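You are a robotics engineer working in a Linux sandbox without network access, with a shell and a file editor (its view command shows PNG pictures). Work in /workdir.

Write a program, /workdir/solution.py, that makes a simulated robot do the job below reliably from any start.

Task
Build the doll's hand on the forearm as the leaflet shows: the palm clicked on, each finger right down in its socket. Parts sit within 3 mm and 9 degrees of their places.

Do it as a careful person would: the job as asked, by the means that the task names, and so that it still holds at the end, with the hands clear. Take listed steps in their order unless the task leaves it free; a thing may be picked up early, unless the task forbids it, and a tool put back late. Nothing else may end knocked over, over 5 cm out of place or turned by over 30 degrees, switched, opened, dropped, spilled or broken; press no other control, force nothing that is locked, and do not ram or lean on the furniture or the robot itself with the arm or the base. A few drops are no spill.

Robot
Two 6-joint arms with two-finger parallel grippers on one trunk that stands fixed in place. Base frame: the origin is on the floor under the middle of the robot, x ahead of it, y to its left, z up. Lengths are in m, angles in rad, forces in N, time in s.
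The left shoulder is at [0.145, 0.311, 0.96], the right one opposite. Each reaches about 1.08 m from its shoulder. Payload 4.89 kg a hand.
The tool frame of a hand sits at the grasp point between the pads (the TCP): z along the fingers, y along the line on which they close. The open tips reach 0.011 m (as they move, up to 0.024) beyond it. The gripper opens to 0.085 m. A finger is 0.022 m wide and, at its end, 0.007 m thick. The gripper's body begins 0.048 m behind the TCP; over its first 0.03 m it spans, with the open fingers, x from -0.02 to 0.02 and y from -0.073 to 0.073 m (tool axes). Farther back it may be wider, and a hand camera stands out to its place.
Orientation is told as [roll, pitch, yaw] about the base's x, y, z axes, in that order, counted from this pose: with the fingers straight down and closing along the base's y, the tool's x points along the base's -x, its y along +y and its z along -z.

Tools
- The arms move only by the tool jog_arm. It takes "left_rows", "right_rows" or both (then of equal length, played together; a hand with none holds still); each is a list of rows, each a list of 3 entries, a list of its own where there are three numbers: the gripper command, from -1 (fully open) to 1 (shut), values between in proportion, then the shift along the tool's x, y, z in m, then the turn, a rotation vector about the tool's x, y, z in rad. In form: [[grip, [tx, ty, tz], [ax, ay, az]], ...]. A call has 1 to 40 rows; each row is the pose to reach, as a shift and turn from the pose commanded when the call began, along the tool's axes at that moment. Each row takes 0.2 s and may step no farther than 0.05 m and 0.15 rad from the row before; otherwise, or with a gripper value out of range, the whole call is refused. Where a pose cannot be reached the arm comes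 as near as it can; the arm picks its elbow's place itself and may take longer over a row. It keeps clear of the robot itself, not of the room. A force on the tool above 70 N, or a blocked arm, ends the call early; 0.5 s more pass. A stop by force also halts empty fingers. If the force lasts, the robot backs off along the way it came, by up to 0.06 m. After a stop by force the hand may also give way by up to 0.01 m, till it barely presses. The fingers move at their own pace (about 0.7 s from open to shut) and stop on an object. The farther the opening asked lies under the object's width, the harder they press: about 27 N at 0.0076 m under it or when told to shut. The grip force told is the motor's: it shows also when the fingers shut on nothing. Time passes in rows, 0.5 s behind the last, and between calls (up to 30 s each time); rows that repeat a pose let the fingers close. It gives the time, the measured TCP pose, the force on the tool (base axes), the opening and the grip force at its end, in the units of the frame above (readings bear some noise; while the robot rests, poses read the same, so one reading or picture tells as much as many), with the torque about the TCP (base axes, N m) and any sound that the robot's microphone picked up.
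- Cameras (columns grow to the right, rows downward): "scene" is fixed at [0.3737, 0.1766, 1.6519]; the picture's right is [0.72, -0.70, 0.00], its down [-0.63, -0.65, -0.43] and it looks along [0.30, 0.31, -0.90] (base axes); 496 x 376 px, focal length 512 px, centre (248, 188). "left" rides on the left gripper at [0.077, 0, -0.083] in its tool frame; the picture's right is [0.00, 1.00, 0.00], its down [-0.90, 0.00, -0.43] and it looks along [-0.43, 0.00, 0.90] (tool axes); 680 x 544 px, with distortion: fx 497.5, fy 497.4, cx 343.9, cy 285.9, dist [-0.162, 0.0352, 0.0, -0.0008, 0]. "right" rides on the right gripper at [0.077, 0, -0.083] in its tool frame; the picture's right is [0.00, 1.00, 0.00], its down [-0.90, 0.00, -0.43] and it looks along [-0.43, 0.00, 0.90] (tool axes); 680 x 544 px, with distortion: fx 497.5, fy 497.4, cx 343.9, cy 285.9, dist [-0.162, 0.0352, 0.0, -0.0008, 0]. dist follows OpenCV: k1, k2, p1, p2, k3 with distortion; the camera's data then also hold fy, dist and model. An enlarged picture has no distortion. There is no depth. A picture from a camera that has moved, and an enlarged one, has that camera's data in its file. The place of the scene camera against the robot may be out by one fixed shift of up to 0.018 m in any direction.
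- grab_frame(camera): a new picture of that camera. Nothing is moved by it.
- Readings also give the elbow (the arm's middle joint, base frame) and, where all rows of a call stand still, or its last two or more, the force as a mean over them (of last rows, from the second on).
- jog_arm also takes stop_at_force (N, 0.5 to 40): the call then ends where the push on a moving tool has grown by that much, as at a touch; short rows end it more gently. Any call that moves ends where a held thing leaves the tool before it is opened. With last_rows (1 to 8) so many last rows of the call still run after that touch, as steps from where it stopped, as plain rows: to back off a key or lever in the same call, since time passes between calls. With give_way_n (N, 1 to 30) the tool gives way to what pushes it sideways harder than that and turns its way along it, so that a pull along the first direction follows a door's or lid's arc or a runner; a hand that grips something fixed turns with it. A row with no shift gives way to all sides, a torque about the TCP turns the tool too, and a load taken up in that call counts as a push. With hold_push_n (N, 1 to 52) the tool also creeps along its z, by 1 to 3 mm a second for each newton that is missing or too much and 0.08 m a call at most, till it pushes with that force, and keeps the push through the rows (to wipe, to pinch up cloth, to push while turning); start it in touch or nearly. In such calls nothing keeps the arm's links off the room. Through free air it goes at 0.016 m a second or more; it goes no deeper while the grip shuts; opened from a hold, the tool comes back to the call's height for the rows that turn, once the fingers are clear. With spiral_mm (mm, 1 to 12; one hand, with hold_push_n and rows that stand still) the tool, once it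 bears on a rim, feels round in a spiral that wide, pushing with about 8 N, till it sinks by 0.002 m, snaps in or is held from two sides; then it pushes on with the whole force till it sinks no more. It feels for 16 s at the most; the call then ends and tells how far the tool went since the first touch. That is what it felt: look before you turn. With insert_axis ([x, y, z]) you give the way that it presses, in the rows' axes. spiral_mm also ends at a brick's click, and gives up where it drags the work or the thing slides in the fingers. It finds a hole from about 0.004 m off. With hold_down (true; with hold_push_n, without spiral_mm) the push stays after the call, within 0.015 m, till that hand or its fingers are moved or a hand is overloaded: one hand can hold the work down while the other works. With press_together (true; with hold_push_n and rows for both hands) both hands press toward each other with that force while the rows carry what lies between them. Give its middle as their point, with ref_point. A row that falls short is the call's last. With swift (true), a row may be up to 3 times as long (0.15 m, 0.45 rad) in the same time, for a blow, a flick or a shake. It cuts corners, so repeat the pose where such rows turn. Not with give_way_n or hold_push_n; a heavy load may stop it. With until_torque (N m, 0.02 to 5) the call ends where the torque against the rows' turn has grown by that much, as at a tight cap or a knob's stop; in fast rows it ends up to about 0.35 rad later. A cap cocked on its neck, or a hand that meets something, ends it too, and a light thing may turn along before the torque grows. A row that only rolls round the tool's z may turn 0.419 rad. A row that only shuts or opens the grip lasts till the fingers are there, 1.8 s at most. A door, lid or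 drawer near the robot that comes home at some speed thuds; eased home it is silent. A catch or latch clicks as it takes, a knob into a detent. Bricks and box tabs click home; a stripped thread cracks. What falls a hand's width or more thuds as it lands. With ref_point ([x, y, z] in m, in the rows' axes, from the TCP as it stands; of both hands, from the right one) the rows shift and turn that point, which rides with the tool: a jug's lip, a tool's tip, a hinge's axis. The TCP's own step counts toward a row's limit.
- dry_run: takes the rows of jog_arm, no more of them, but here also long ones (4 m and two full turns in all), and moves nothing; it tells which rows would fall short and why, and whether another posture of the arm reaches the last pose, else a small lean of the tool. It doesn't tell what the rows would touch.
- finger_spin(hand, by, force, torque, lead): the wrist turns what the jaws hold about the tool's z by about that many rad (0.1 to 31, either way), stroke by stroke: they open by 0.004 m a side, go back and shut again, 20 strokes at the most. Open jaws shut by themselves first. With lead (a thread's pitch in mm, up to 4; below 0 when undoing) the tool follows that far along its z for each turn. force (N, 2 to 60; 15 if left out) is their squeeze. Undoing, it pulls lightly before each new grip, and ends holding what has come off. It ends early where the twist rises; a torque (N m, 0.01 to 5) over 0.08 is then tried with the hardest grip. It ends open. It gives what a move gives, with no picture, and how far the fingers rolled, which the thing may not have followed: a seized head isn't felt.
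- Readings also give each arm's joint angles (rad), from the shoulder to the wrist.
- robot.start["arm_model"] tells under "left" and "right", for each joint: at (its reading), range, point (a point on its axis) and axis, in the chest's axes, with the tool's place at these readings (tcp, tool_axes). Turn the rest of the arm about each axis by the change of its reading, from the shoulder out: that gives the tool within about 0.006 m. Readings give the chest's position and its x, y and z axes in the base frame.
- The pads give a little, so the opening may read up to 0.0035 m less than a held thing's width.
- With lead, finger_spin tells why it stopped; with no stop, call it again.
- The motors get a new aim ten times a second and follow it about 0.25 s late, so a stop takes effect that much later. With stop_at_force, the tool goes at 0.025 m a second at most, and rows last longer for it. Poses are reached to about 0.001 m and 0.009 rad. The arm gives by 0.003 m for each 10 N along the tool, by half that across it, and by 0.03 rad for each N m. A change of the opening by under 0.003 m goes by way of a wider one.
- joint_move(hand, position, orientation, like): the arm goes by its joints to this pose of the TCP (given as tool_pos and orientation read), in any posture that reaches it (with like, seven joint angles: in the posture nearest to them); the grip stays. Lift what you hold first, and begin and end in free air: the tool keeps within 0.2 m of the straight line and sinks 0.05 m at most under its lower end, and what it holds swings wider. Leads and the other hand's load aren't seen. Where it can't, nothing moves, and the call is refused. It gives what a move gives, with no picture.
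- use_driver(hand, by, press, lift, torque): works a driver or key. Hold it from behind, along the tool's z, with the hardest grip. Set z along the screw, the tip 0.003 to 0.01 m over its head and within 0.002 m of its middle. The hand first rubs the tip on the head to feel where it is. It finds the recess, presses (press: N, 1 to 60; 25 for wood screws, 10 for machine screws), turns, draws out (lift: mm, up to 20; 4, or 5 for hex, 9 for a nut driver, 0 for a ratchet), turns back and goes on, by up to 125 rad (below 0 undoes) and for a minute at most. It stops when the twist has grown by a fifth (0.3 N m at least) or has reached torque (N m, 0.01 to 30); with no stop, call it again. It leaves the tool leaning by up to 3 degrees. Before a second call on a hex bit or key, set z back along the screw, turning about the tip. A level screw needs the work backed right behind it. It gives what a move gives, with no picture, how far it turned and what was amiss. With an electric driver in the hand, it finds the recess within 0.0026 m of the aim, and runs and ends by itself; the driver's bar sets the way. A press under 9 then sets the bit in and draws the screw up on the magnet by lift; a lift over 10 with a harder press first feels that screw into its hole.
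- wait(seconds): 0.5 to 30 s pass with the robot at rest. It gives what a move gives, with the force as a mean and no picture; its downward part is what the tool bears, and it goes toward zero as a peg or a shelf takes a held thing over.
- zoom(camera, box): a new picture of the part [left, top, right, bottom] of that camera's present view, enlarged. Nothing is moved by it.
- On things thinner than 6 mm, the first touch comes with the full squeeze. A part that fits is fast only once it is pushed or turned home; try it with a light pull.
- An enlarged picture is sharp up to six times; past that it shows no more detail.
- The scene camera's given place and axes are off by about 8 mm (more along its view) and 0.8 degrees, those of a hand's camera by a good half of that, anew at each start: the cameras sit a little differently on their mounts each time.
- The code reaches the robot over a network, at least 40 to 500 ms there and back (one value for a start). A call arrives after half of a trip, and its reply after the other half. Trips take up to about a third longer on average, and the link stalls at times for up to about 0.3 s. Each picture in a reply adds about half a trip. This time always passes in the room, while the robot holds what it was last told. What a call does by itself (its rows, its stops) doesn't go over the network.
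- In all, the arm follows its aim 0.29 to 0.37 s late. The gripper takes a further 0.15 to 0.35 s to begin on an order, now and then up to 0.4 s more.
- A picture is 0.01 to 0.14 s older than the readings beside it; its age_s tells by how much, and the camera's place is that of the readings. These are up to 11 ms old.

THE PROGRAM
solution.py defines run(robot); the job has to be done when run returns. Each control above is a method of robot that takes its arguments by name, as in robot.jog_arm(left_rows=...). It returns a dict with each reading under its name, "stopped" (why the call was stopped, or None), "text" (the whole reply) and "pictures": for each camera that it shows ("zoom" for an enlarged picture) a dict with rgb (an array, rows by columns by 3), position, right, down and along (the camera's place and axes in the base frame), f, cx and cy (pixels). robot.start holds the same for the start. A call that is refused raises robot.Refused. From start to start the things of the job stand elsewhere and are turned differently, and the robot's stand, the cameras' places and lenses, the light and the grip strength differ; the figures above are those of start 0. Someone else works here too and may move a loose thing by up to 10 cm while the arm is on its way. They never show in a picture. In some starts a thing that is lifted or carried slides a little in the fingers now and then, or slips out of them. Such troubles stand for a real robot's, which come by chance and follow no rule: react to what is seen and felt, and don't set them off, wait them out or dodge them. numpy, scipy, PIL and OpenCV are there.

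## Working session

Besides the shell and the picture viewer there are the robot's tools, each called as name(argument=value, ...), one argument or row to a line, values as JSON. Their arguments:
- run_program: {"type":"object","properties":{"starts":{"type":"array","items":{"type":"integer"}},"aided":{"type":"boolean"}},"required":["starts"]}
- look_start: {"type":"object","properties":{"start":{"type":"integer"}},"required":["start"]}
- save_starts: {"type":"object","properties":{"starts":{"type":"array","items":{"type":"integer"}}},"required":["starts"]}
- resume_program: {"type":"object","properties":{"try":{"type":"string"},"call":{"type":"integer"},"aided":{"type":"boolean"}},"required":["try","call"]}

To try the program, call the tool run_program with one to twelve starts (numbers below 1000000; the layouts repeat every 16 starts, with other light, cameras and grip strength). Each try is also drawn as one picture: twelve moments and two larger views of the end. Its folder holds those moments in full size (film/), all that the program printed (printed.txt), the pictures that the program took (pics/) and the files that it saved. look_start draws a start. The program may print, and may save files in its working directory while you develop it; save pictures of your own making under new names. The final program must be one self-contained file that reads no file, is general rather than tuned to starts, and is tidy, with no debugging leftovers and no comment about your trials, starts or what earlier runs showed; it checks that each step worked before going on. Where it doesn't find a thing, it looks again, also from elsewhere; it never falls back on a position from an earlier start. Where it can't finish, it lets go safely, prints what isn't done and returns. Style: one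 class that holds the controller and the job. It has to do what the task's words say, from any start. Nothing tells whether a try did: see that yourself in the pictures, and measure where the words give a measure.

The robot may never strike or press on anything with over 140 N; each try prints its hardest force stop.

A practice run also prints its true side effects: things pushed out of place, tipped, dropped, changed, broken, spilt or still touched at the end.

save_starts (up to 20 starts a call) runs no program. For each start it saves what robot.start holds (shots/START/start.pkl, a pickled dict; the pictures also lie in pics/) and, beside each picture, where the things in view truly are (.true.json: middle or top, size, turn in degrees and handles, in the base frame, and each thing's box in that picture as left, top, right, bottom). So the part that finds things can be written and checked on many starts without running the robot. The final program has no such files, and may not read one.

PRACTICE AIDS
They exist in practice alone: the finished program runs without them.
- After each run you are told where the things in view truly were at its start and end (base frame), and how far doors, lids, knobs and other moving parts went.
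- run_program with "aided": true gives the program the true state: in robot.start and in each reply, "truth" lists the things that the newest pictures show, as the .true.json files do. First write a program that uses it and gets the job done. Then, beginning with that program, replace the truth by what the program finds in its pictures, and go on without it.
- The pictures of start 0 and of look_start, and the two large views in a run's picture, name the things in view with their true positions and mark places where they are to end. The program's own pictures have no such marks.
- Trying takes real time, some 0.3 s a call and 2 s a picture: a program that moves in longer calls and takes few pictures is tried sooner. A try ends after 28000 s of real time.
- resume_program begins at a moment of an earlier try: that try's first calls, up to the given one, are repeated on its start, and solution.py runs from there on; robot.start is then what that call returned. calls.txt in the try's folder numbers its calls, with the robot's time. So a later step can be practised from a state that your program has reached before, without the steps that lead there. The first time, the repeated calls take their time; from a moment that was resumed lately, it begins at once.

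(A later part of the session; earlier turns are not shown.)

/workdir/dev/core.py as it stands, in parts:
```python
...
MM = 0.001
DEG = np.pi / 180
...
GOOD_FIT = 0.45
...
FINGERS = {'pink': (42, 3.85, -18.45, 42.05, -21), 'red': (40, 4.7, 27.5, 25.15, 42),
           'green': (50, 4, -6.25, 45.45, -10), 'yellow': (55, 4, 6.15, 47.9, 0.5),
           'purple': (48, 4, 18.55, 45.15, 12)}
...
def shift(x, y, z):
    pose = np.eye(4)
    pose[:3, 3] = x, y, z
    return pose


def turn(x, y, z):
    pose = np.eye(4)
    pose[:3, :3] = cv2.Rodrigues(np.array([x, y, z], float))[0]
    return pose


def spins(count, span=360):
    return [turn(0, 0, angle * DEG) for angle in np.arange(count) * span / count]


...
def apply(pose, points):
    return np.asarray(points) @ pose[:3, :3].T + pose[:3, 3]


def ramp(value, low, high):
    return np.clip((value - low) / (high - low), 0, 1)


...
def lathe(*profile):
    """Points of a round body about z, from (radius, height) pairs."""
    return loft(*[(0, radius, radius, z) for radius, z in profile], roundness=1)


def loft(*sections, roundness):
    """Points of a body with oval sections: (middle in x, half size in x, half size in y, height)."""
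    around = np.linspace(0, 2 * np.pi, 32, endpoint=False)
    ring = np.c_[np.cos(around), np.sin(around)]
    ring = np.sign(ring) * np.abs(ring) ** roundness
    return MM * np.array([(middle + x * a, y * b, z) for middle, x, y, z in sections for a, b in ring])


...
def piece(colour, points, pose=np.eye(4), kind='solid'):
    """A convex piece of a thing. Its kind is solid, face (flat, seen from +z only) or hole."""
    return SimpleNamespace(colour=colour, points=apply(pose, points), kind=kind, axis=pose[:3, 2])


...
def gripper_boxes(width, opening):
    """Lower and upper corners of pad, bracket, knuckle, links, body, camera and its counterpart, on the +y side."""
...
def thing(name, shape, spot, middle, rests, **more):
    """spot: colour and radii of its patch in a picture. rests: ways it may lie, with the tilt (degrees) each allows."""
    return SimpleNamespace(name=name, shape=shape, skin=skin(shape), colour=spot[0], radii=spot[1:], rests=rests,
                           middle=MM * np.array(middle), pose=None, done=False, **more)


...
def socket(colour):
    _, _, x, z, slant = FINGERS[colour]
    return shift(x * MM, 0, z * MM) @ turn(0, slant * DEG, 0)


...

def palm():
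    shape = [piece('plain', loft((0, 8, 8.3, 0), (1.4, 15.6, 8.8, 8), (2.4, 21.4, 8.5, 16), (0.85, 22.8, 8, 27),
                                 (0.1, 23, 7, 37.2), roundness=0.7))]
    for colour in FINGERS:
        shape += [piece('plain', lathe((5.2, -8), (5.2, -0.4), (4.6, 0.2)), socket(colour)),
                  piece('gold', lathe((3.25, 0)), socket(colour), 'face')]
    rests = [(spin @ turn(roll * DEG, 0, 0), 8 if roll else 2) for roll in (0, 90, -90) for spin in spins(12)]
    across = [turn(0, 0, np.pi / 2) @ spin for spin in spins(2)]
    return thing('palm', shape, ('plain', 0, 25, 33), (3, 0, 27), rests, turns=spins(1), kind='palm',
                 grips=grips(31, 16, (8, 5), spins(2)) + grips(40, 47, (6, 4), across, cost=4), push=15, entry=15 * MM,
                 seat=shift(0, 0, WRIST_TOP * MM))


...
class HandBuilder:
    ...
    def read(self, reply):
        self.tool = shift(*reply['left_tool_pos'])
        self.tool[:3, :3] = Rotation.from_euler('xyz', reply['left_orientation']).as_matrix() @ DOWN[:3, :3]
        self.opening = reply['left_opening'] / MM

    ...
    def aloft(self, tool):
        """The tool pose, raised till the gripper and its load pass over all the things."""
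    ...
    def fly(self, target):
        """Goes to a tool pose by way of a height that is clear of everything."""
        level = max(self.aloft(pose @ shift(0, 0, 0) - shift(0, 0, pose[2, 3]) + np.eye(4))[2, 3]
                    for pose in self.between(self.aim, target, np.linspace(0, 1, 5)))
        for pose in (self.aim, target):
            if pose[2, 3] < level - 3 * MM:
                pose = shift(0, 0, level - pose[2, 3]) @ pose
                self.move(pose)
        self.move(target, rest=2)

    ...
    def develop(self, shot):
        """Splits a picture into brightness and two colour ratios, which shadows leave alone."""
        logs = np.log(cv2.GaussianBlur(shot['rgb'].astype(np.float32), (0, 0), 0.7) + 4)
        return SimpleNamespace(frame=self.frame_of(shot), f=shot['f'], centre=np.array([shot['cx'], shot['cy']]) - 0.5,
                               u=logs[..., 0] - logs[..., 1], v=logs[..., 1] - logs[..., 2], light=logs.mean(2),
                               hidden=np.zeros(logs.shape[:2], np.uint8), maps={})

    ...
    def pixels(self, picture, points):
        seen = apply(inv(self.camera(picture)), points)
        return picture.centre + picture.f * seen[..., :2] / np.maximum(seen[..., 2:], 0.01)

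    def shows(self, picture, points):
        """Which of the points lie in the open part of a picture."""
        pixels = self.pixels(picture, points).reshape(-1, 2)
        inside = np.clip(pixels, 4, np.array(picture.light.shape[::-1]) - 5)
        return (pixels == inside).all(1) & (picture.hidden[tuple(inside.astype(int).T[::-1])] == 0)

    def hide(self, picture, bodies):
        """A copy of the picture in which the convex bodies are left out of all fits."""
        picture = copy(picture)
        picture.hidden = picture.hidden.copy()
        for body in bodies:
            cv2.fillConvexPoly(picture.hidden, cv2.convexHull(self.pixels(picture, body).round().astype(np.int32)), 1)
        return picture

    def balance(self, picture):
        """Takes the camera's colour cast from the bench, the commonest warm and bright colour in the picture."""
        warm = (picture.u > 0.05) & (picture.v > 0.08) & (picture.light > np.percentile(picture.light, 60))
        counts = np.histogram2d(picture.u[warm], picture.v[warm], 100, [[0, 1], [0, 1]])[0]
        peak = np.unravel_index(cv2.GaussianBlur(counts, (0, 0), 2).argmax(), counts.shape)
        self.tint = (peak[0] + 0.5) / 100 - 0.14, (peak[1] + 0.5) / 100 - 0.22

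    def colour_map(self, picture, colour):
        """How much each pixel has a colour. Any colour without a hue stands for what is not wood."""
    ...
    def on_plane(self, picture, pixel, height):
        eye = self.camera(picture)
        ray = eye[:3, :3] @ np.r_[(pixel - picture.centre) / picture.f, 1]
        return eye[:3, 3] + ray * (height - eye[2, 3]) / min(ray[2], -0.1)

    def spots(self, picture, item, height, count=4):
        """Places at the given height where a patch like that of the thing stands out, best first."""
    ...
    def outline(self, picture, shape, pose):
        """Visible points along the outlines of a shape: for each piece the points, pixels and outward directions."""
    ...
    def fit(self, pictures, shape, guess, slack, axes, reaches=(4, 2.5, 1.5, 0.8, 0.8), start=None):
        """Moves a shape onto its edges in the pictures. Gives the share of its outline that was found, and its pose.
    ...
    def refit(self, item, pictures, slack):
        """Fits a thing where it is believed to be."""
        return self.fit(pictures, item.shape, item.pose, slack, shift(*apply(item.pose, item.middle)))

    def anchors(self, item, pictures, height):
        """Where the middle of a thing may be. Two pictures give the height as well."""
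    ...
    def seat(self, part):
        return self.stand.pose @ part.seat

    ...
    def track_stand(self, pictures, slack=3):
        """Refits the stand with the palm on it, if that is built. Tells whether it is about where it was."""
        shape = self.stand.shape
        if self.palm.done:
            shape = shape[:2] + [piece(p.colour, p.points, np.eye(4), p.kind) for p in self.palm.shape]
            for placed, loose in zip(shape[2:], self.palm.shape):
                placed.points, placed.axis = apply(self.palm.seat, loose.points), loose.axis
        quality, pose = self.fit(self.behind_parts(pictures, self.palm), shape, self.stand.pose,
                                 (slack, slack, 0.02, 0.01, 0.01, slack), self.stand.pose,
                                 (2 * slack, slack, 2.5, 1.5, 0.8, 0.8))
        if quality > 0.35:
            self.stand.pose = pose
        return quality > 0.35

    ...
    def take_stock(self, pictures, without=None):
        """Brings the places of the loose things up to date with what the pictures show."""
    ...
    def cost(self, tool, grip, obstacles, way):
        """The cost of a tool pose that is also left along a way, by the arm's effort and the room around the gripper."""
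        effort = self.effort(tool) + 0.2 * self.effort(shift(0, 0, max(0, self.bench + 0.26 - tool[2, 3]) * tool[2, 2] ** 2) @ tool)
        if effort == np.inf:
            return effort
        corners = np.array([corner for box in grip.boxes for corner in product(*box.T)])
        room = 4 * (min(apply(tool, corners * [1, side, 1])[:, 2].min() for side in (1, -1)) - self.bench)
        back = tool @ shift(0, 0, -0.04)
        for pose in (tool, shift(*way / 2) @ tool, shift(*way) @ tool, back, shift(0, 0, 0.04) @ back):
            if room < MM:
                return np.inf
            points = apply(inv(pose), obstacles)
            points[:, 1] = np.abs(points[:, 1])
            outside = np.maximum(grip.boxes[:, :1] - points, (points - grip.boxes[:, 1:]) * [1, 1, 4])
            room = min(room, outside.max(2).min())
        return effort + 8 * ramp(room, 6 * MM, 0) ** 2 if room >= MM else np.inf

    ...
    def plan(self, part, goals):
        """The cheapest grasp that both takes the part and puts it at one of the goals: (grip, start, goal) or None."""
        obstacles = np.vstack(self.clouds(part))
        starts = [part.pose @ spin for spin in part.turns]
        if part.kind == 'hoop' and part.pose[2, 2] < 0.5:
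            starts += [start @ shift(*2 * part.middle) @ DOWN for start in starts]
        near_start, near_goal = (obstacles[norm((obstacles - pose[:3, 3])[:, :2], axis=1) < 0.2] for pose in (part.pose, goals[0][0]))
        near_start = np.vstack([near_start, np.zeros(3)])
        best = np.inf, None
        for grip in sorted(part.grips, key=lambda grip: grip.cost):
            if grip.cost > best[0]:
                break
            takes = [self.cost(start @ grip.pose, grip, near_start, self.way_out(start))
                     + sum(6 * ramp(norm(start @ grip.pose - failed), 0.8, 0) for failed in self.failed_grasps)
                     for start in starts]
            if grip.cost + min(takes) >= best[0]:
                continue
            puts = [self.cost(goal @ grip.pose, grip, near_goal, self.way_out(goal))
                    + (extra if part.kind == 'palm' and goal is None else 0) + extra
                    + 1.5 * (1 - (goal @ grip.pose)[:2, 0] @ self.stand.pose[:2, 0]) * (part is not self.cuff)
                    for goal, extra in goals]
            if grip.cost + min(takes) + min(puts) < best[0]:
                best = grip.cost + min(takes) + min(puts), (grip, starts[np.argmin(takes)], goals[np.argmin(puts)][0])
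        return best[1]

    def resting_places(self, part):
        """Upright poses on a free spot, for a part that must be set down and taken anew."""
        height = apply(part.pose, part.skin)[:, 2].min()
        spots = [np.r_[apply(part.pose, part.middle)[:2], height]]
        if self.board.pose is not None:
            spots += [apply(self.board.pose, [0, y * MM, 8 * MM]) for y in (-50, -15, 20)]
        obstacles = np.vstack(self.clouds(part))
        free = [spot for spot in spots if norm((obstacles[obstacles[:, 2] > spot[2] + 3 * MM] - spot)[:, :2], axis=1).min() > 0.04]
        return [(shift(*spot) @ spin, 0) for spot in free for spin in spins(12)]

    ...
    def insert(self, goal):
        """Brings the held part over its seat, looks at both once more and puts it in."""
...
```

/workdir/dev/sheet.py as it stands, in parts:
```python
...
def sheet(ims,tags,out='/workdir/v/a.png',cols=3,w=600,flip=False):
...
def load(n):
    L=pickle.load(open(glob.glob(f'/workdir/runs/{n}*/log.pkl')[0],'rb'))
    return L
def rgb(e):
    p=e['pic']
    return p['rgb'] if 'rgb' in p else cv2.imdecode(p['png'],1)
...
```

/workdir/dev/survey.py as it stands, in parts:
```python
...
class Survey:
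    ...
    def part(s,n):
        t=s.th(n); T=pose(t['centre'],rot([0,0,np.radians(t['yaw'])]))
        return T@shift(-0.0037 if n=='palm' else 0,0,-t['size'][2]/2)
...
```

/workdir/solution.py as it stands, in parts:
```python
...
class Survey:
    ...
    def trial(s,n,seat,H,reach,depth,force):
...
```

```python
            if feel is not None and (height > 5 * MM) == bool(feel):
                self.jog([self.aim] * 5, hold_push_n=1.5 * part.push, insert_axis=(-self.held.pose[:3, 2]).tolist(), **feel)
        return height < 2.5 * MM

    def insert(self, goal):
        """Brings the held part over its seat, looks at both once more and puts it in."""
        part = self.held.part
        self.look_over_stand(goal)
        self.fly(self.holding_at(self.stand.pose @ goal, part.entry + 0.045))
        for _ in range(3):
            self.move(self.holding_at(self.stand.pose @ goal, part.entry + 8 * MM), 0.015, rest=2)
            picture = self.snap(apply(self.tool @ self.held.pose, part.middle / 2), 2.2)
            self.track_held(picture)
            if not self.track_stand([picture], 1.5):
                self.look_over_stand(goal)
                self.fly(self.holding_at(self.stand.pose @ goal, part.entry + 0.045))
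            self.settle(self.holding_at(self.stand.pose @ goal, part.entry + 3 * MM))
            if self.push_home(goal):
                return
        self.move(self.holding_at(self.stand.pose @ goal, part.entry + 0.03), 0.015)
        raise Setback(f'the {part.name} does not go in')

    def set_down(self, goal):
        part = self.held.part
        self.fly(self.holding_at(goal, 0.03))
        self.track_held(self.snap(apply(self.tool @ self.held.pose, part.middle), 2.2))
        self.settle(self.holding_at(goal, 0.02))
        self.move(self.holding_at(goal, -2 * MM), 0.003, stop_at_force=4)
        part.pose = self.tool @ self.held.pose
        self.let_go(self.held.grip)

    def check(self, latest):
        """Looks at the hand from its flat side and marks which parts sit where they belong."""
        yaw = self.front_yaw()
        centre = apply(self.stand.pose, [0.008, 0, 0.125 if self.palm.done else 0.09])
        self.fly(self.view(centre, 0.26, 0.85, yaw if abs(yaw) < 1.8 else wrap(yaw + np.pi)))
        picture = self.snap(centre, 2.2)
        if not self.track_stand([self.hide(picture, [apply(self.seat(latest), latest.skin)])]):
            self.follow_stand()
            latest.pose = self.seat(latest)
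            return
        for part in self.parts:
            if part is latest or part.done and part not in (self.cuff, self.palm):
                seat = self.seat(part)
                pictures = self.behind_parts([picture], part, self.palm, self.cuff)
                quality, part.pose = max((self.fit(pictures, part.shape, seat, (0.7, 0.7, 5, 4, 4, 2), seat @ shift(0, 0, 6 * MM),
                                                   start=seat @ shift(0, 0, height * MM)) for height in (0, 6, 12)),
                                         key=lambda found: found[0])
                part.done = quality > 0.3 and self.sits(part)

    def build(self, part):
        """One try at a part, from wherever it is."""
        self.locate(part)
        height, aside, slant = self.offset(part, part.pose)
        if part is not self.palm and self.sits(part):
            part.done = True
            return
        plan = self.plan(part, [(self.seat(part) @ spin, 0) for spin in part.turns])
        rests = [] if plan or part.kind == 'finger' else self.resting_places(part)
        if rests:
            plan = self.plan(part, rests)
        if not plan:
            raise Setback(f'there is no room to take the {part.name}')
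        grip, start, goal = plan
        self.grasp(part, grip, start)
        if not rests and height < part.entry - 2 * MM and aside < 3 * MM and slant < 11 * DEG:
            self.push_home(inv(self.stand.pose) @ shift(*(self.seat(part) - start)[:3, 3]) @ start)
        else:
            self.lift()
            if rests:
                return self.set_down(goal)
            self.insert(inv(self.stand.pose) @ goal)
        self.let_go(grip)
        self.check(part)

    def recover(self):
        """After a setback: puts back what is held and makes sure of the stand."""
        if self.held:
            self.set_down(self.held.taken)
        self.follow_stand()

    def get_bearings(self):
        self.find_stand()
        self.calibrate()
        self.find_front()

    def attempt(self, step, *arguments):
        try:
            step(*arguments)
            return True
        except (Setback, self.robot.Refused) as trouble:
            print(f'Setback: {trouble}')
            return False

    def build_hand(self):
        self.park_right_arm()
        if not any(self.attempt(self.get_bearings) for _ in range(4)):
            raise LookupError('the stand could not be made out')
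        tries = {part.name: 0 for part in self.parts}
        while part := next((part for part in self.parts if not part.done), None):
            tries[part.name] += 1
            if tries[part.name] > 7:
                raise LookupError(f'the {part.name} could not be put in place')
            if not self.attempt(self.build, part):
                any(self.attempt(self.recover) for _ in range(2))
            elif part.done:
                self.failed_grasps = []

    def run(self):
        try:
            self.build_hand()
            print('The hand is built.')
        except LookupError as trouble:
            print(f'Stopped: {trouble}. Not done:', ', '.join(part.name for part in self.parts if not part.done))
        if self.held:
            self.attempt(self.let_go, self.held.grip)
        self.attempt(self.move, shift(0, 0, 0.03) @ self.aloft(self.aim))


def run(robot):
    HandBuilder(robot).run()
```

```text
New file created successfully at /workdir/dev/core.py
```

```bash
cd /workdir/dev; python3 - <<'E'
s=open('core.py').read()
def rep(a,b,n=1):
    global s
    assert s.count(a)>=1,a
    s=s.replace(a,b)
rep("self.aloft(pose @ shift(0, 0, 0) - shift(0, 0, pose[2, 3]) + np.eye(4))[2, 3]","self.aloft(shift(0, 0, -pose[2, 3]) @ pose)[2, 3]")
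rep("""                    + (extra if part.kind == 'palm' and goal is None else 0) + extra
""","")
rep("                    for goal, extra in goals]","                    for goal in goals]")
rep("goals[np.argmin(puts)][0])","goals[np.argmin(puts)])")
rep("(part.pose, goals[0][0]))","(part.pose, goals[0]))")
rep("        near_start = np.vstack([near_start, np.zeros(3)])\n","")
rep("room = min(room, outside.max(2).min())","room = outside.max(2).min(initial=room)")
rep("return [(shift(*spot) @ spin, 0) for","return [shift(*spot) @ spin for")
rep("[(self.seat(part) @ spin, 0) for spin in part.turns]","[self.seat(part) @ spin for spin in part.turns]")
rep("max(0, self.bench + 0.26 - tool[2, 3]) * tool[2, 2] ** 2)","max(0, self.bench + 0.26 - tool[2, 3]))")
rep("""            shape = shape[:2] + [piece(p.colour, p.points, np.eye(4), p.kind) for p in self.palm.shape]
            for placed, loose in zip(shape[2:], self.palm.shape):
                placed.points, placed.axis = apply(self.palm.seat, loose.points), loose.axis
""","""            shape = shape[:2] + palm_shape(self.palm.seat)
""")
a=s.index("def palm():"); b=s.index("    rests = [(spin @ turn(roll")
s=s[:a]+'''def palm_shape(pose):
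    shape = [piece('plain', loft((0, 8, 8.3, 0), (1.4, 15.6, 8.8, 8), (2.4, 21.4, 8.5, 16), (0.85, 22.8, 8, 27),
                                 (0.1, 23, 7, 37.2), roundness=0.7), pose)]
    for colour in FINGERS:
        shape += [piece('plain', lathe((5.2, -8), (5.2, -0.4), (4.6, 0.2)), pose @ socket(colour)),
                  piece('gold', lathe((3.25, 0)), pose @ socket(colour), 'face')]
    return shape


def palm():
'''+s[b:]
rep("thing('palm', shape, ('plain'","thing('palm', palm_shape(np.eye(4)), ('plain'")
open('core.py','w').write(s)
E
cat > k.py <<'E'
import sys,time,json; sys.path.insert(0,'/workdir/dev')
from core import *
from sheet import load,rgb,sheet,pickle
np.set_printoptions(suppress=True,precision=2,linewidth=170)
CAL=pickle.load(open('/workdir/v/cal.pkl','rb'))
class Fake:
    class Refused(Exception): pass
    def __init__(s,k=0): s.start=pickle.load(open(f'/workdir/shots/{k}/start.pkl','rb'))
def builder(n):
    B=HandBuilder(Fake()); B.tint,B.mount,B.stand.pose=CAL[n]; B.bench=B.stand.pose[2,3]; return B,load(n)
def pic(B,e):
    d=dict(e['pic']); d['rgb']=rgb(e); p=B.develop(d); p.rgb=d['rgb']; op=e['op']*1e3
    return B.hide(p,[apply(e['tool']@side,list(product(*box.T))) for box in gripper_boxes(op,op)[:3] for side in spins(2)])
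def tr(T,item): return next((t for k,t in T.items() if item.name.split()[0] in k),None)
def err(T,item,pose):
    t=tr(T,item)
    if pose is None: return 'None'
    c=apply(pose,[0.0037*(item.name=='palm'),0,t['size'][2]/2])
    return '%s tilt %.0f/%d yaw %.0f/%d'%((c-t['centre'])*1e3,np.arccos(np.clip(pose[2,2],-1,1))/DEG,t['tilt'],np.arctan2(pose[1,0],pose[0,0])/DEG,t['yaw'])
def draw(B,p,items,gain=1.3):
    im=np.clip(p.rgb*gain,0,255).astype(np.uint8).copy(); im[p.hidden>0,2]=160
    for shape,pose in items:
        if pose is None: continue
        for c,P,px,n in B.outline(p,shape,pose):
            for q in px: cv2.circle(im,(int(q[0]*16),int(q[1]*16)),18,(0,255,0) if c not in('green','teal') else (255,0,255),-1,cv2.LINE_AA,4)
    return im
E
cat > k1.py <<'E'
from k import *
for k in range(16):
    t0=time.time(); F=Fake(k); B=HandBuilder(F); sc=B.develop(F.start['pictures']['scene']); B.balance(sc)
    T={t['name']:t for t in json.load(open(f'/workdir/shots/{k}/pics/000_scene.true.json'))['things']}
    h=B.spots(sc,B.stand,B.bench+0.052,3); c=np.array(T['forearm stand']['centre'])
    print(k,np.array(B.tint),[((x-c)[:2]*1e3).round().tolist() for x in h],'%.1f'%(time.time()-t0))
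out=[]
for n in ['011','012_start16','012_start22','012_start23','012_start27','012_start37']:
    B,L=builder(n); p=pic(B,L[3]); t0=time.time(); B.take_stock([p]); print(n,'%.1fs'%(time.time()-t0))
    for it in (B.board,B.rack,*B.parts): print('  ',it.name,err(L[3]['T'],it,it.pose),'%.2f'%B.refit(it,[p],[.01]*6)[0] if it.pose is not None else '')
    out.append(draw(B,p,[(it.shape,it.pose) for it in (B.board,B.rack,*B.parts)]))
sheet(out,['']*6,cols=3,w=640,flip=True)
E
python3 k1.py
```

```text
0 [ 0.04 -0.02] [[-11.0, -15.0], [394.0, 173.0], [-396.0, 280.0]] 0.3
1 [ 0.08 -0.02] [[446.0, 182.0], [-1.0, 10.0], [-354.0, -45.0]] 0.3
2 [0.08 0.05] [[469.0, 210.0], [-1.0, 10.0], [-361.0, 383.0]] 0.3
3 [ 0.  -0.1] [[2.0, 13.0], [-298.0, 330.0], [-198.0, 370.0]] 0.3
4 [0.03 0.01] [[401.0, 132.0], [-27.0, -3.0], [206.0, -35.0]] 0.3
5 [0.07 0.02] [[421.0, 193.0], [-2.0, -4.0], [-339.0, 408.0]] 0.3
6 [ 0.07 -0.05] [[-13.0, -16.0], [424.0, 94.0], [-261.0, -11.0]] 0.3
7 [ 0.03 -0.02] [[419.0, 202.0], [-8.0, 24.0], [-266.0, 134.0]] 0.3
8 [0.07 0.01] [[442.0, 181.0], [-18.0, -14.0], [-110.0, 449.0]] 0.3
9 [0.05 0.01] [[471.0, 157.0], [-11.0, 7.0], [-134.0, 207.0]] 0.3
10 [0.09 0.01] [[397.0, 150.0], [-3.0, 23.0], [215.0, -10.0]] 0.3
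11 [ 0.04 -0.02] [[10.0, 32.0], [467.0, -178.0], [-308.0, 50.0]] 0.3
12 [0.08 0.01] [[9.0, -6.0], [-423.0, 326.0], [-388.0, 346.0]] 0.3
13 [0.04 0.01] [[449.0, 154.0], [-6.0, -16.0], [252.0, -73.0]] 0.3
14 [ 0.06 -0.01] [[432.0, 169.0], [-18.0, -14.0], [127.0, 696.0]] 0.3
15 [0.07 0.01] [[394.0, -170.0], [-21.0, 18.0], [111.0, -150.0]] 0.3
011 5.7s
   board [-2.89  0.35  0.14] tilt 0/0 yaw -99/-99 0.76
   rack [-0.66 -1.51  0.08] tilt 0/0 yaw 81/-99 0.69
   cuff [-0.46 -0.53 -0.73] tilt 1/0 yaw -3/-99 0.86
   palm [134.82  46.52  -9.2 ] tilt 92/0 yaw -147/3 0.57
   pink finger [  0.83   2.83 -13.78] tilt 1/0 yaw 3/-99 0.93
   red finger [  2.98   2.99 -13.05] tilt 1/0 yaw 1/-99 0.91
   green finger [  4.57   2.11 -13.45] tilt 0/0 yaw 19/-99 0.94
   yellow finger None 
   purple finger [  1.69   5.13 -13.39] tilt 1/0 yaw 4/-99 0.94
   ring [-2.05  1.12  0.74] tilt 61/0 yaw 25/66 0.87
012_start16 5.2s
   board [-0.3   1.67  0.58] tilt 0/0 yaw -98/-99 0.73
   rack [ -24.15 -234.98    0.5 ] tilt 0/0 yaw 81/-98 0.59
   cuff [ 1.61 -1.11 -0.31] tilt 17/18 yaw -169/-9 0.84
   palm None 
   pink finger [ -0.97   4.04 -15.65] tilt 1/0 yaw 5/-98 0.95
   red finger [  1.42   5.15 -15.82] tilt 1/0 yaw 5/-98 0.86
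   green finger [  3.51   4.61 -14.41] tilt 1/0 yaw -2/-98 0.94
   yellow finger [  3.36   6.6  -14.46] tilt 1/0 yaw 9/-98 0.79
   purple finger [ -0.41   5.8  -15.13] tilt 1/0 yaw 7/-98 0.93
   ring [-49.53 342.14   6.16] tilt 35/0 yaw 146/141 0.12
012_start22 5.8s
   board None 
   rack [ 0.13 -0.36  0.17] tilt 0/0 yaw 72/-107 0.65
   cuff [-0.31  0.75  2.35] tilt 23/24 yaw -102/114 0.87
   palm [171.95 -29.3  -20.47] tilt 101/0 yaw -124/-99 0.55
   pink finger [  2.06   3.85 -15.27] tilt 1/0 yaw -9/-107 0.93
   red finger [  4.4    4.64 -14.84] tilt 0/0 yaw 2/-107 0.94
   green finger [  5.21   2.59 -13.54] tilt 0/0 yaw -11/-107 0.93
   yellow finger [  6.98   4.9  -14.73] tilt 1/0 yaw -4/-107 0.77
   purple finger [  3.07   5.61 -15.11] tilt 1/0 yaw 13/-107 0.95
   ring [-1.61  3.52  6.11] tilt 71/0 yaw 159/120 0.93
012_start23 3.9s
   board [-0.72 -0.59  0.24] tilt 0/0 yaw 81/-99 0.41
   rack [-0.2  -1.02  0.32] tilt 0/0 yaw 83/-97 0.81
   cuff [69.88 16.85 20.01] tilt 88/0 yaw -141/60 0.62
   palm [171.34 -43.93 -16.1 ] tilt 100/0 yaw -136/-99 0.79
   pink finger [  2.31   4.58 -14.91] tilt 1/0 yaw 2/-97 0.94
   red finger [  5.36   6.13 -15.17] tilt 0/0 yaw 0/-97 0.93
   green finger [  8.82   5.82 -18.76] tilt 0/0 yaw -8/-97 0.95
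   yellow finger None 
   purple finger [  3.59   6.43 -15.  ] tilt 1/0 yaw -18/-97 0.95
   ring [ 0.36 -0.06  2.08] tilt 67/41 yaw 112/14 0.93
012_start27 4.2s
   board [-1.    1.37  0.29] tilt 0/0 yaw -133/-133 0.72
   rack [-0.24  0.33  0.42] tilt 0/0 yaw 34/-146 0.72
   cuff [0.48 1.5  3.5 ] tilt 18/16 yaw -116/-175 0.89
   palm [-6.19  0.27  7.13] tilt 122/0 yaw -106/49 0.47
   pink finger [  5.29   3.32 -14.5 ] tilt 1/0 yaw -6/-146 0.89
   red finger [  6.29   2.11 -12.28] tilt 2/0 yaw 1/-146 0.92
   green finger [  6.71  -0.2  -13.87] tilt 1/0 yaw -1/-146 0.94
   yellow finger [  9.22   0.54 -14.19] tilt 0/0 yaw 7/-146 0.80
   purple finger [  7.12   4.55 -15.17] tilt 1/0 yaw 8/-146 0.93
   ring [2.56 1.45 7.27] tilt 54/0 yaw -81/-22 0.82
012_start37 5.2s
   board [-2.    1.28  0.27] tilt 0/0 yaw -87/-86 0.79
   rack [ -49.98 -227.9     0.19] tilt 0/0 yaw 94/-99 0.63
   cuff [-0.37  1.08  0.81] tilt 1/0 yaw -13/162 0.89
   palm [132.98  22.63  -8.98] tilt 91/0 yaw -143/155 0.74
   pink finger [  1.18   5.28 -16.89] tilt 1/0 yaw 4/-99 0.90
   red finger [  3.4    5.36 -15.15] tilt 1/0 yaw 2/-99 0.91
   green finger [  5.46   4.61 -16.01] tilt 0/0 yaw -3/-99 0.94
   yellow finger [  6.03   6.99 -15.16] tilt 0/0 yaw -1/-99 0.86
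   purple finger [  1.67   6.85 -14.25] tilt 2/0 yaw -2/-99 0.96
   ring [-1.05  2.19  1.18] tilt 0/0 yaw -14/-165 0.84
```

View /workdir/v/a.png

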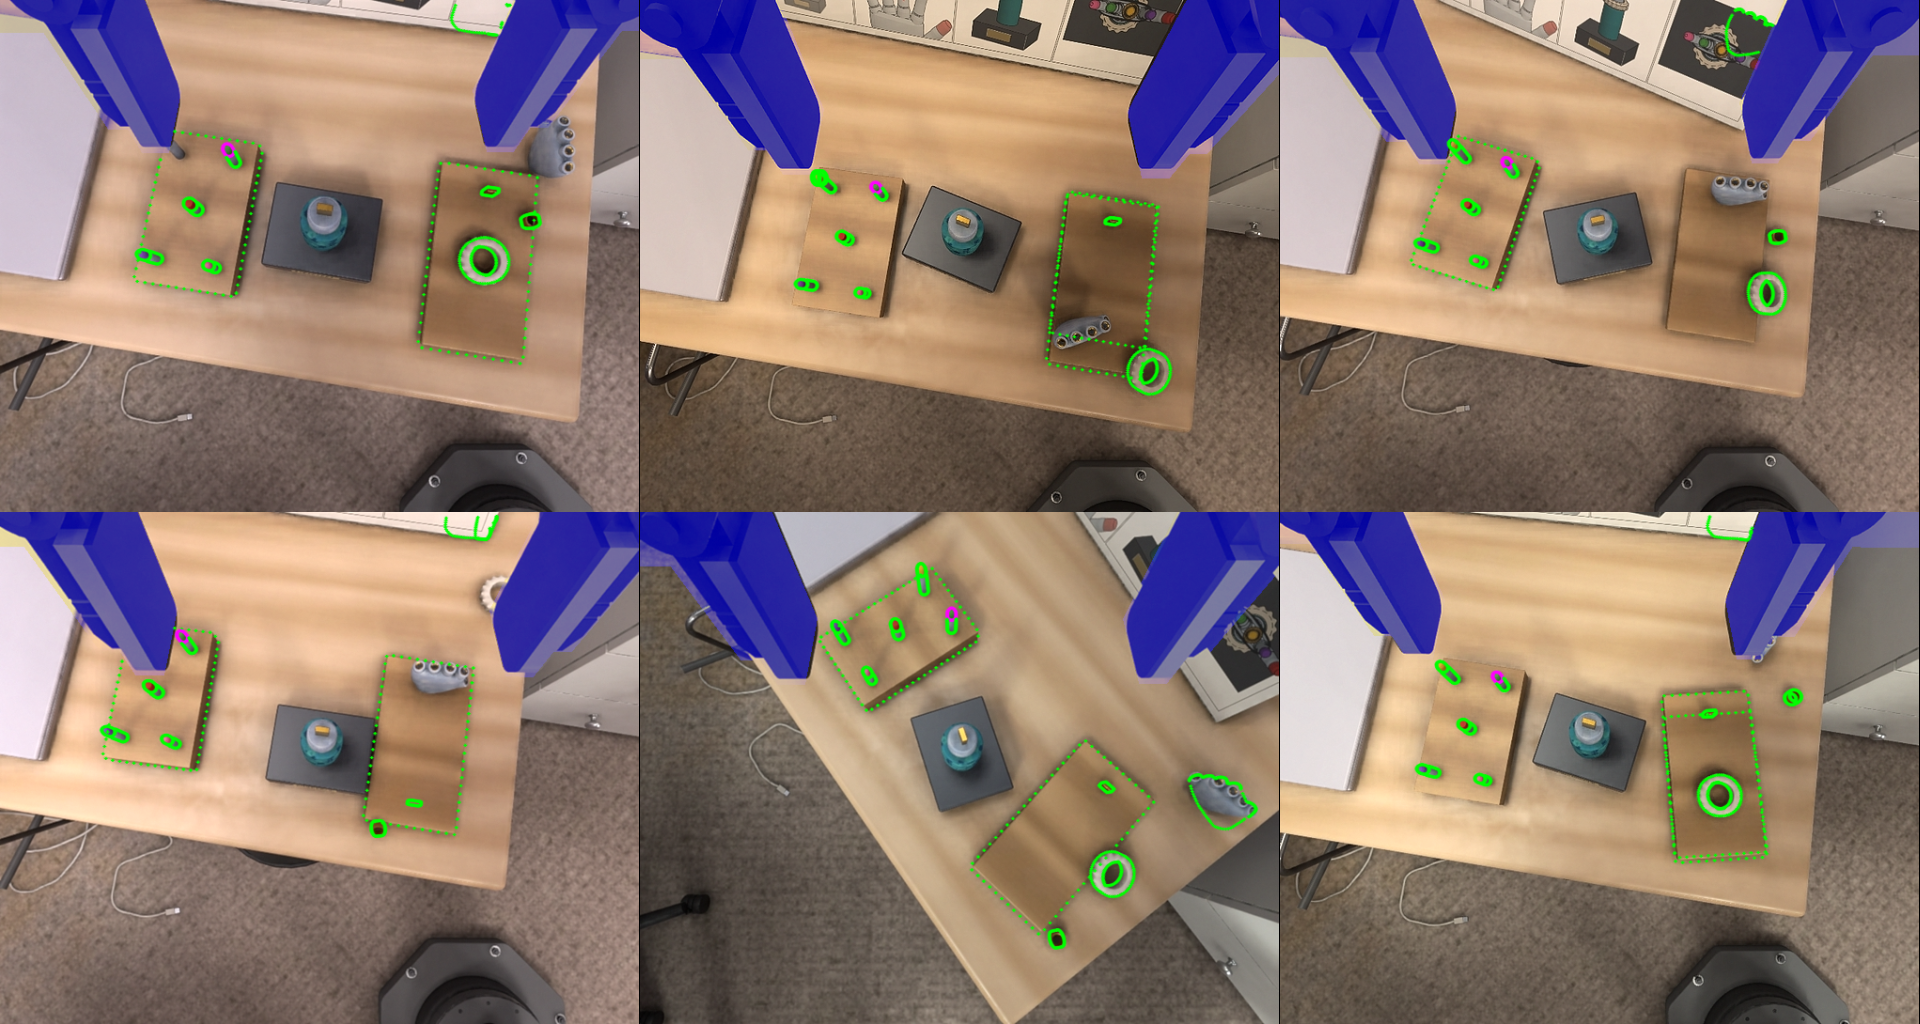

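```bash
cd /workdir/dev; cat > ed.py <<'E'
import sys
class Ed:
    def __init__(s,f='/workdir/dev/core.py'): s.f=f; s.s=open(f).read()
    def __call__(s,a,b):
        assert s.s.count(a)==1,(s.s.count(a),a)
        s.s=s.s.replace(a,b)
    def between(s,a,b,new):
        assert s.s.count(a)==1,(s.s.count(a),a)
        i=s.s.index(a); j=s.s.index(b,i+1); s.s=s.s[:i]+new+s.s[j:]
    def save(s): open(s.f,'w').write(s.s)
E
python3 - <<'E'
from ed import Ed
e=Ed()
e("""        patch = (radius >= inner) & (radius <= outer)
""","""        flat = cv2.morphologyEx(flat, cv2.MORPH_TOPHAT, (radius <= outer).astype(np.uint8))
        patch = (radius >= inner) & (radius <= outer)
""")
e.between("    def detect(self","    # What is where",'''    def stands_out(self, item, picture, pose):
        """From 0 to 1, how plainly a thing at a pose is in view, filled with its colour and surrounded by another."""
        blank = copy(picture)
        blank.hidden = np.zeros_like(picture.hidden)
        filled = self.hide(blank, [apply(pose, p.points) for p in item.shape if p.colour == item.colour]).hidden
        for hole in [p for p in item.shape if p.kind == 'hole'][-1:]:
            filled &= 1 - self.hide(blank, [apply(pose, hole.points)]).hidden
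        band = int(0.25 * np.sqrt(filled.sum())) + 3
        around = cv2.blur(filled * 255, (band, band)) > 0
        colour, free = self.colour_map(picture, item.colour), picture.hidden == 0
        inside, outside = (colour[where & free].sum() / (1 + (where & free).sum()) for where in (filled > 0, around & (filled == 0)))
        return ramp(inside - outside, 0.1, 0.45) * ramp(self.shows(picture, apply(pose, item.skin)).mean(), 0.3, 0.7)

    def detect(self, item, pictures, near=None, height_slack=3):
        """Tries every way in which a thing may lie on each likely patch. Gives the best pose, or None."""
        reaches = np.geomspace(max(4, item.radii[1] / 2), 0.8, 7)
        rests = item.rests + ([(self.seat(item), 10)] if near is not None and item in self.parts else [])
        slab = item.colour == 'board'
        best = GOOD_FIT, None
        for anchor in self.anchors(item, pictures[:1] if slab else pictures, self.bench + item.middle[2]):
            if near is not None and norm(anchor - near) > 0.06:
                continue
            trials = []
            for rest, tilt in rests:
                middle = anchor
                if len(pictures) == 1 and not slab:
                    height = self.bench + 5 * MM + (item.middle - item.skin) @ rest[2, :3]
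                    middle = self.on_plane(pictures[0], self.pixels(pictures[0], anchor), height.max())
                guess = shift(*middle - apply(rest, item.middle)) @ rest
                slack = 30, 30, 0.3 if slab else height_slack * len(pictures) ** 2, tilt, tilt, 30
                problem = pictures, item.shape, guess, slack, shift(*middle)
                trials.append((*self.fit(*problem, reaches[:3]), problem, 0.04 * (tilt < 5)))
            for _, start, problem, bonus in sorted(trials, key=lambda trial: -trial[0] - trial[3])[:5]:
                quality, pose = self.fit(*problem, reaches[2:], start)
                if quality + bonus > best[0]:
                    score = (quality + bonus) * max(self.stands_out(item, picture, pose) for picture in pictures)
                    best = max(best, (score, pose), key=lambda found: found[0])
        return best[1]

''')
e("""            if item.done or item is without:
                continue
            if item.pose is not None and np.mean([self.shows(p, apply(item.pose, item.skin)) for p in pictures]) > 0.6:
                slack = (5, 5, 0.1, 0.1, 0.1, 3) if item in (self.board, self.rack) else (5, 5, 5, 2, 2, 5)
                quality, pose = self.refit(item, pictures, slack)
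                item.pose = pose if quality > 0.8 * GOOD_FIT else None
            if item.pose is None:
                item.pose = self.detect(item, pictures)
""","""            if item.done or item is without:
                continue
            views = pictures
            if item is self.rack and self.board.pose is not None:
                views = [self.hide(picture, [apply(self.board.pose, self.board.skin)]) for picture in pictures]
            if item.pose is not None and np.mean([self.shows(p, apply(item.pose, item.skin)) for p in pictures]) > 0.6:
                slack = (5, 5, 0.1, 0.1, 0.1, 3) if item.colour == 'board' else (5, 5, len(views) ** 2, 2, 2, 5)
                quality, pose = self.refit(item, views, slack)
                item.pose = pose if quality > 0.8 * GOOD_FIT else None
            if item.pose is None:
                item.pose = self.detect(item, views)
""")
e("""        hints = sorted((hint for hint in hints if norm((hint - self.shoulder)[:2]) < 1), key=lambda hint: hint[0])
""","""        hints = [hint for hint in hints if 0.35 < norm((hint - self.shoulder)[:2]) < 0.95]
""")
e("self.detect(self.stand, pictures, height_slack=30)","self.detect(self.stand, pictures, height_slack=8)")
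e.save()
E
cat >> k1.py <<'E'
B,L=builder('012_start22'); p=pic(B,L[3]); out=out[:4]+[(np.dstack([B.colour_map(p,c)]*3)*255).astype(np.uint8) for c in('board','plain')]
sheet(out,['']*6,cols=3,w=560,flip=True)
E
python3 k1.py | grep -v "finger.*tilt [012]/0"
```

```text
0 [ 0.04 -0.02] [[-11.0, -15.0], [394.0, 173.0], [-234.0, 530.0]] 0.3
1 [ 0.08 -0.02] [[446.0, 182.0], [-1.0, 10.0], [-404.0, -18.0]] 0.3
2 [0.08 0.05] [[469.0, 210.0], [-1.0, 10.0], [-361.0, 383.0]] 0.2
3 [ 0.  -0.1] [[2.0, 13.0], [377.0, 158.0], [-193.0, 375.0]] 0.2
4 [0.03 0.01] [[401.0, 132.0], [-27.0, -3.0], [206.0, -35.0]] 0.2
5 [0.07 0.02] [[421.0, 193.0], [-2.0, -4.0], [246.0, -59.0]] 0.2
6 [ 0.07 -0.05] [[-13.0, -16.0], [424.0, 94.0], [-221.0, -44.0]] 0.2
7 [ 0.03 -0.02] [[419.0, 202.0], [-8.0, 24.0], [-223.0, 227.0]] 0.2
8 [0.07 0.01] [[442.0, 181.0], [-18.0, -14.0], [-18.0, 464.0]] 0.2
9 [0.05 0.01] [[471.0, 157.0], [-11.0, 7.0], [-106.0, 254.0]] 0.2
10 [0.09 0.01] [[397.0, 150.0], [-3.0, 23.0], [215.0, -10.0]] 0.2
11 [ 0.04 -0.02] [[10.0, 32.0], [467.0, -178.0], [-333.0, 117.0]] 0.2
12 [0.08 0.01] [[9.0, -6.0], [257.0, -71.0], [-386.0, 349.0]] 0.2
13 [0.04 0.01] [[449.0, 154.0], [-6.0, -16.0], [252.0, -73.0]] 0.2
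14 [ 0.06 -0.01] [[432.0, 169.0], [-18.0, -14.0], [127.0, 696.0]] 0.2
15 [0.07 0.01] [[394.0, -170.0], [-21.0, 18.0], [111.0, -150.0]] 0.3
011 6.0s
   board [-2.93  0.41  0.25] tilt 0/0 yaw -99/-99 0.76
   rack [-0.77 -1.55  0.23] tilt 0/0 yaw 81/-99 0.69
   cuff [-0.3  -1.17 -2.23] tilt 1/0 yaw -3/-99 0.86
   palm [ 4.18 -5.43 -9.32] tilt 94/0 yaw 50/3 0.58
   yellow finger None 
   ring [-2.08  1.11  0.69] tilt 71/0 yaw 171/66 0.87
012_start16 5.6s
   board [-0.28  1.69  0.61] tilt 0/0 yaw -98/-99 0.74
   rack None 
   cuff [2.85 2.36 7.37] tilt 18/18 yaw -123/-9 0.79
   palm None 
   ring [-50.52 340.96   8.91] tilt 79/0 yaw 16/141 0.52
012_start22 4.3s
   board None 
   rack [ -51.51 -229.17    0.25] tilt 0/0 yaw 81/-107 0.54
   cuff [-0.37  2.06  5.43] tilt 24/24 yaw -156/114 0.86
   palm None 
   ring [-1.98  4.67  8.57] tilt 64/0 yaw 46/120 0.91
012_start23 3.4s
   board [-0.64 -0.49  0.34] tilt 0/0 yaw 81/-99 0.41
   rack [-0.21 -1.04  0.36] tilt 0/0 yaw 83/-97 0.81
   cuff None 
   palm [-48.65 380.96 -17.44] tilt 91/0 yaw 66/-99 0.64
   yellow finger None 
   ring [0.48 0.25 4.68] tilt 53/41 yaw -98/14 0.92
012_start27 5.2s
   board [-0.99  1.37  0.42] tilt 0/0 yaw -133/-133 0.72
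   rack [-0.23  0.36  0.47] tilt 0/0 yaw 34/-146 0.72
   cuff [1.   2.88 7.37] tilt 18/16 yaw -130/-175 0.86
   palm [-6.08 -6.59 -8.26] tilt 113/0 yaw -109/49 0.47
   ring [133.66 -49.27   8.7 ] tilt 72/0 yaw 2/-22 0.61
012_start37 4.5s
   board [-2.05  1.28  0.34] tilt 0/0 yaw -87/-86 0.79
   rack None 
   cuff [-0.26  0.37 -1.62] tilt 1/0 yaw -15/162 0.89
   palm None 
   ring [-20.07  88.15   8.66] tilt 75/0 yaw 44/-165 0.64
```

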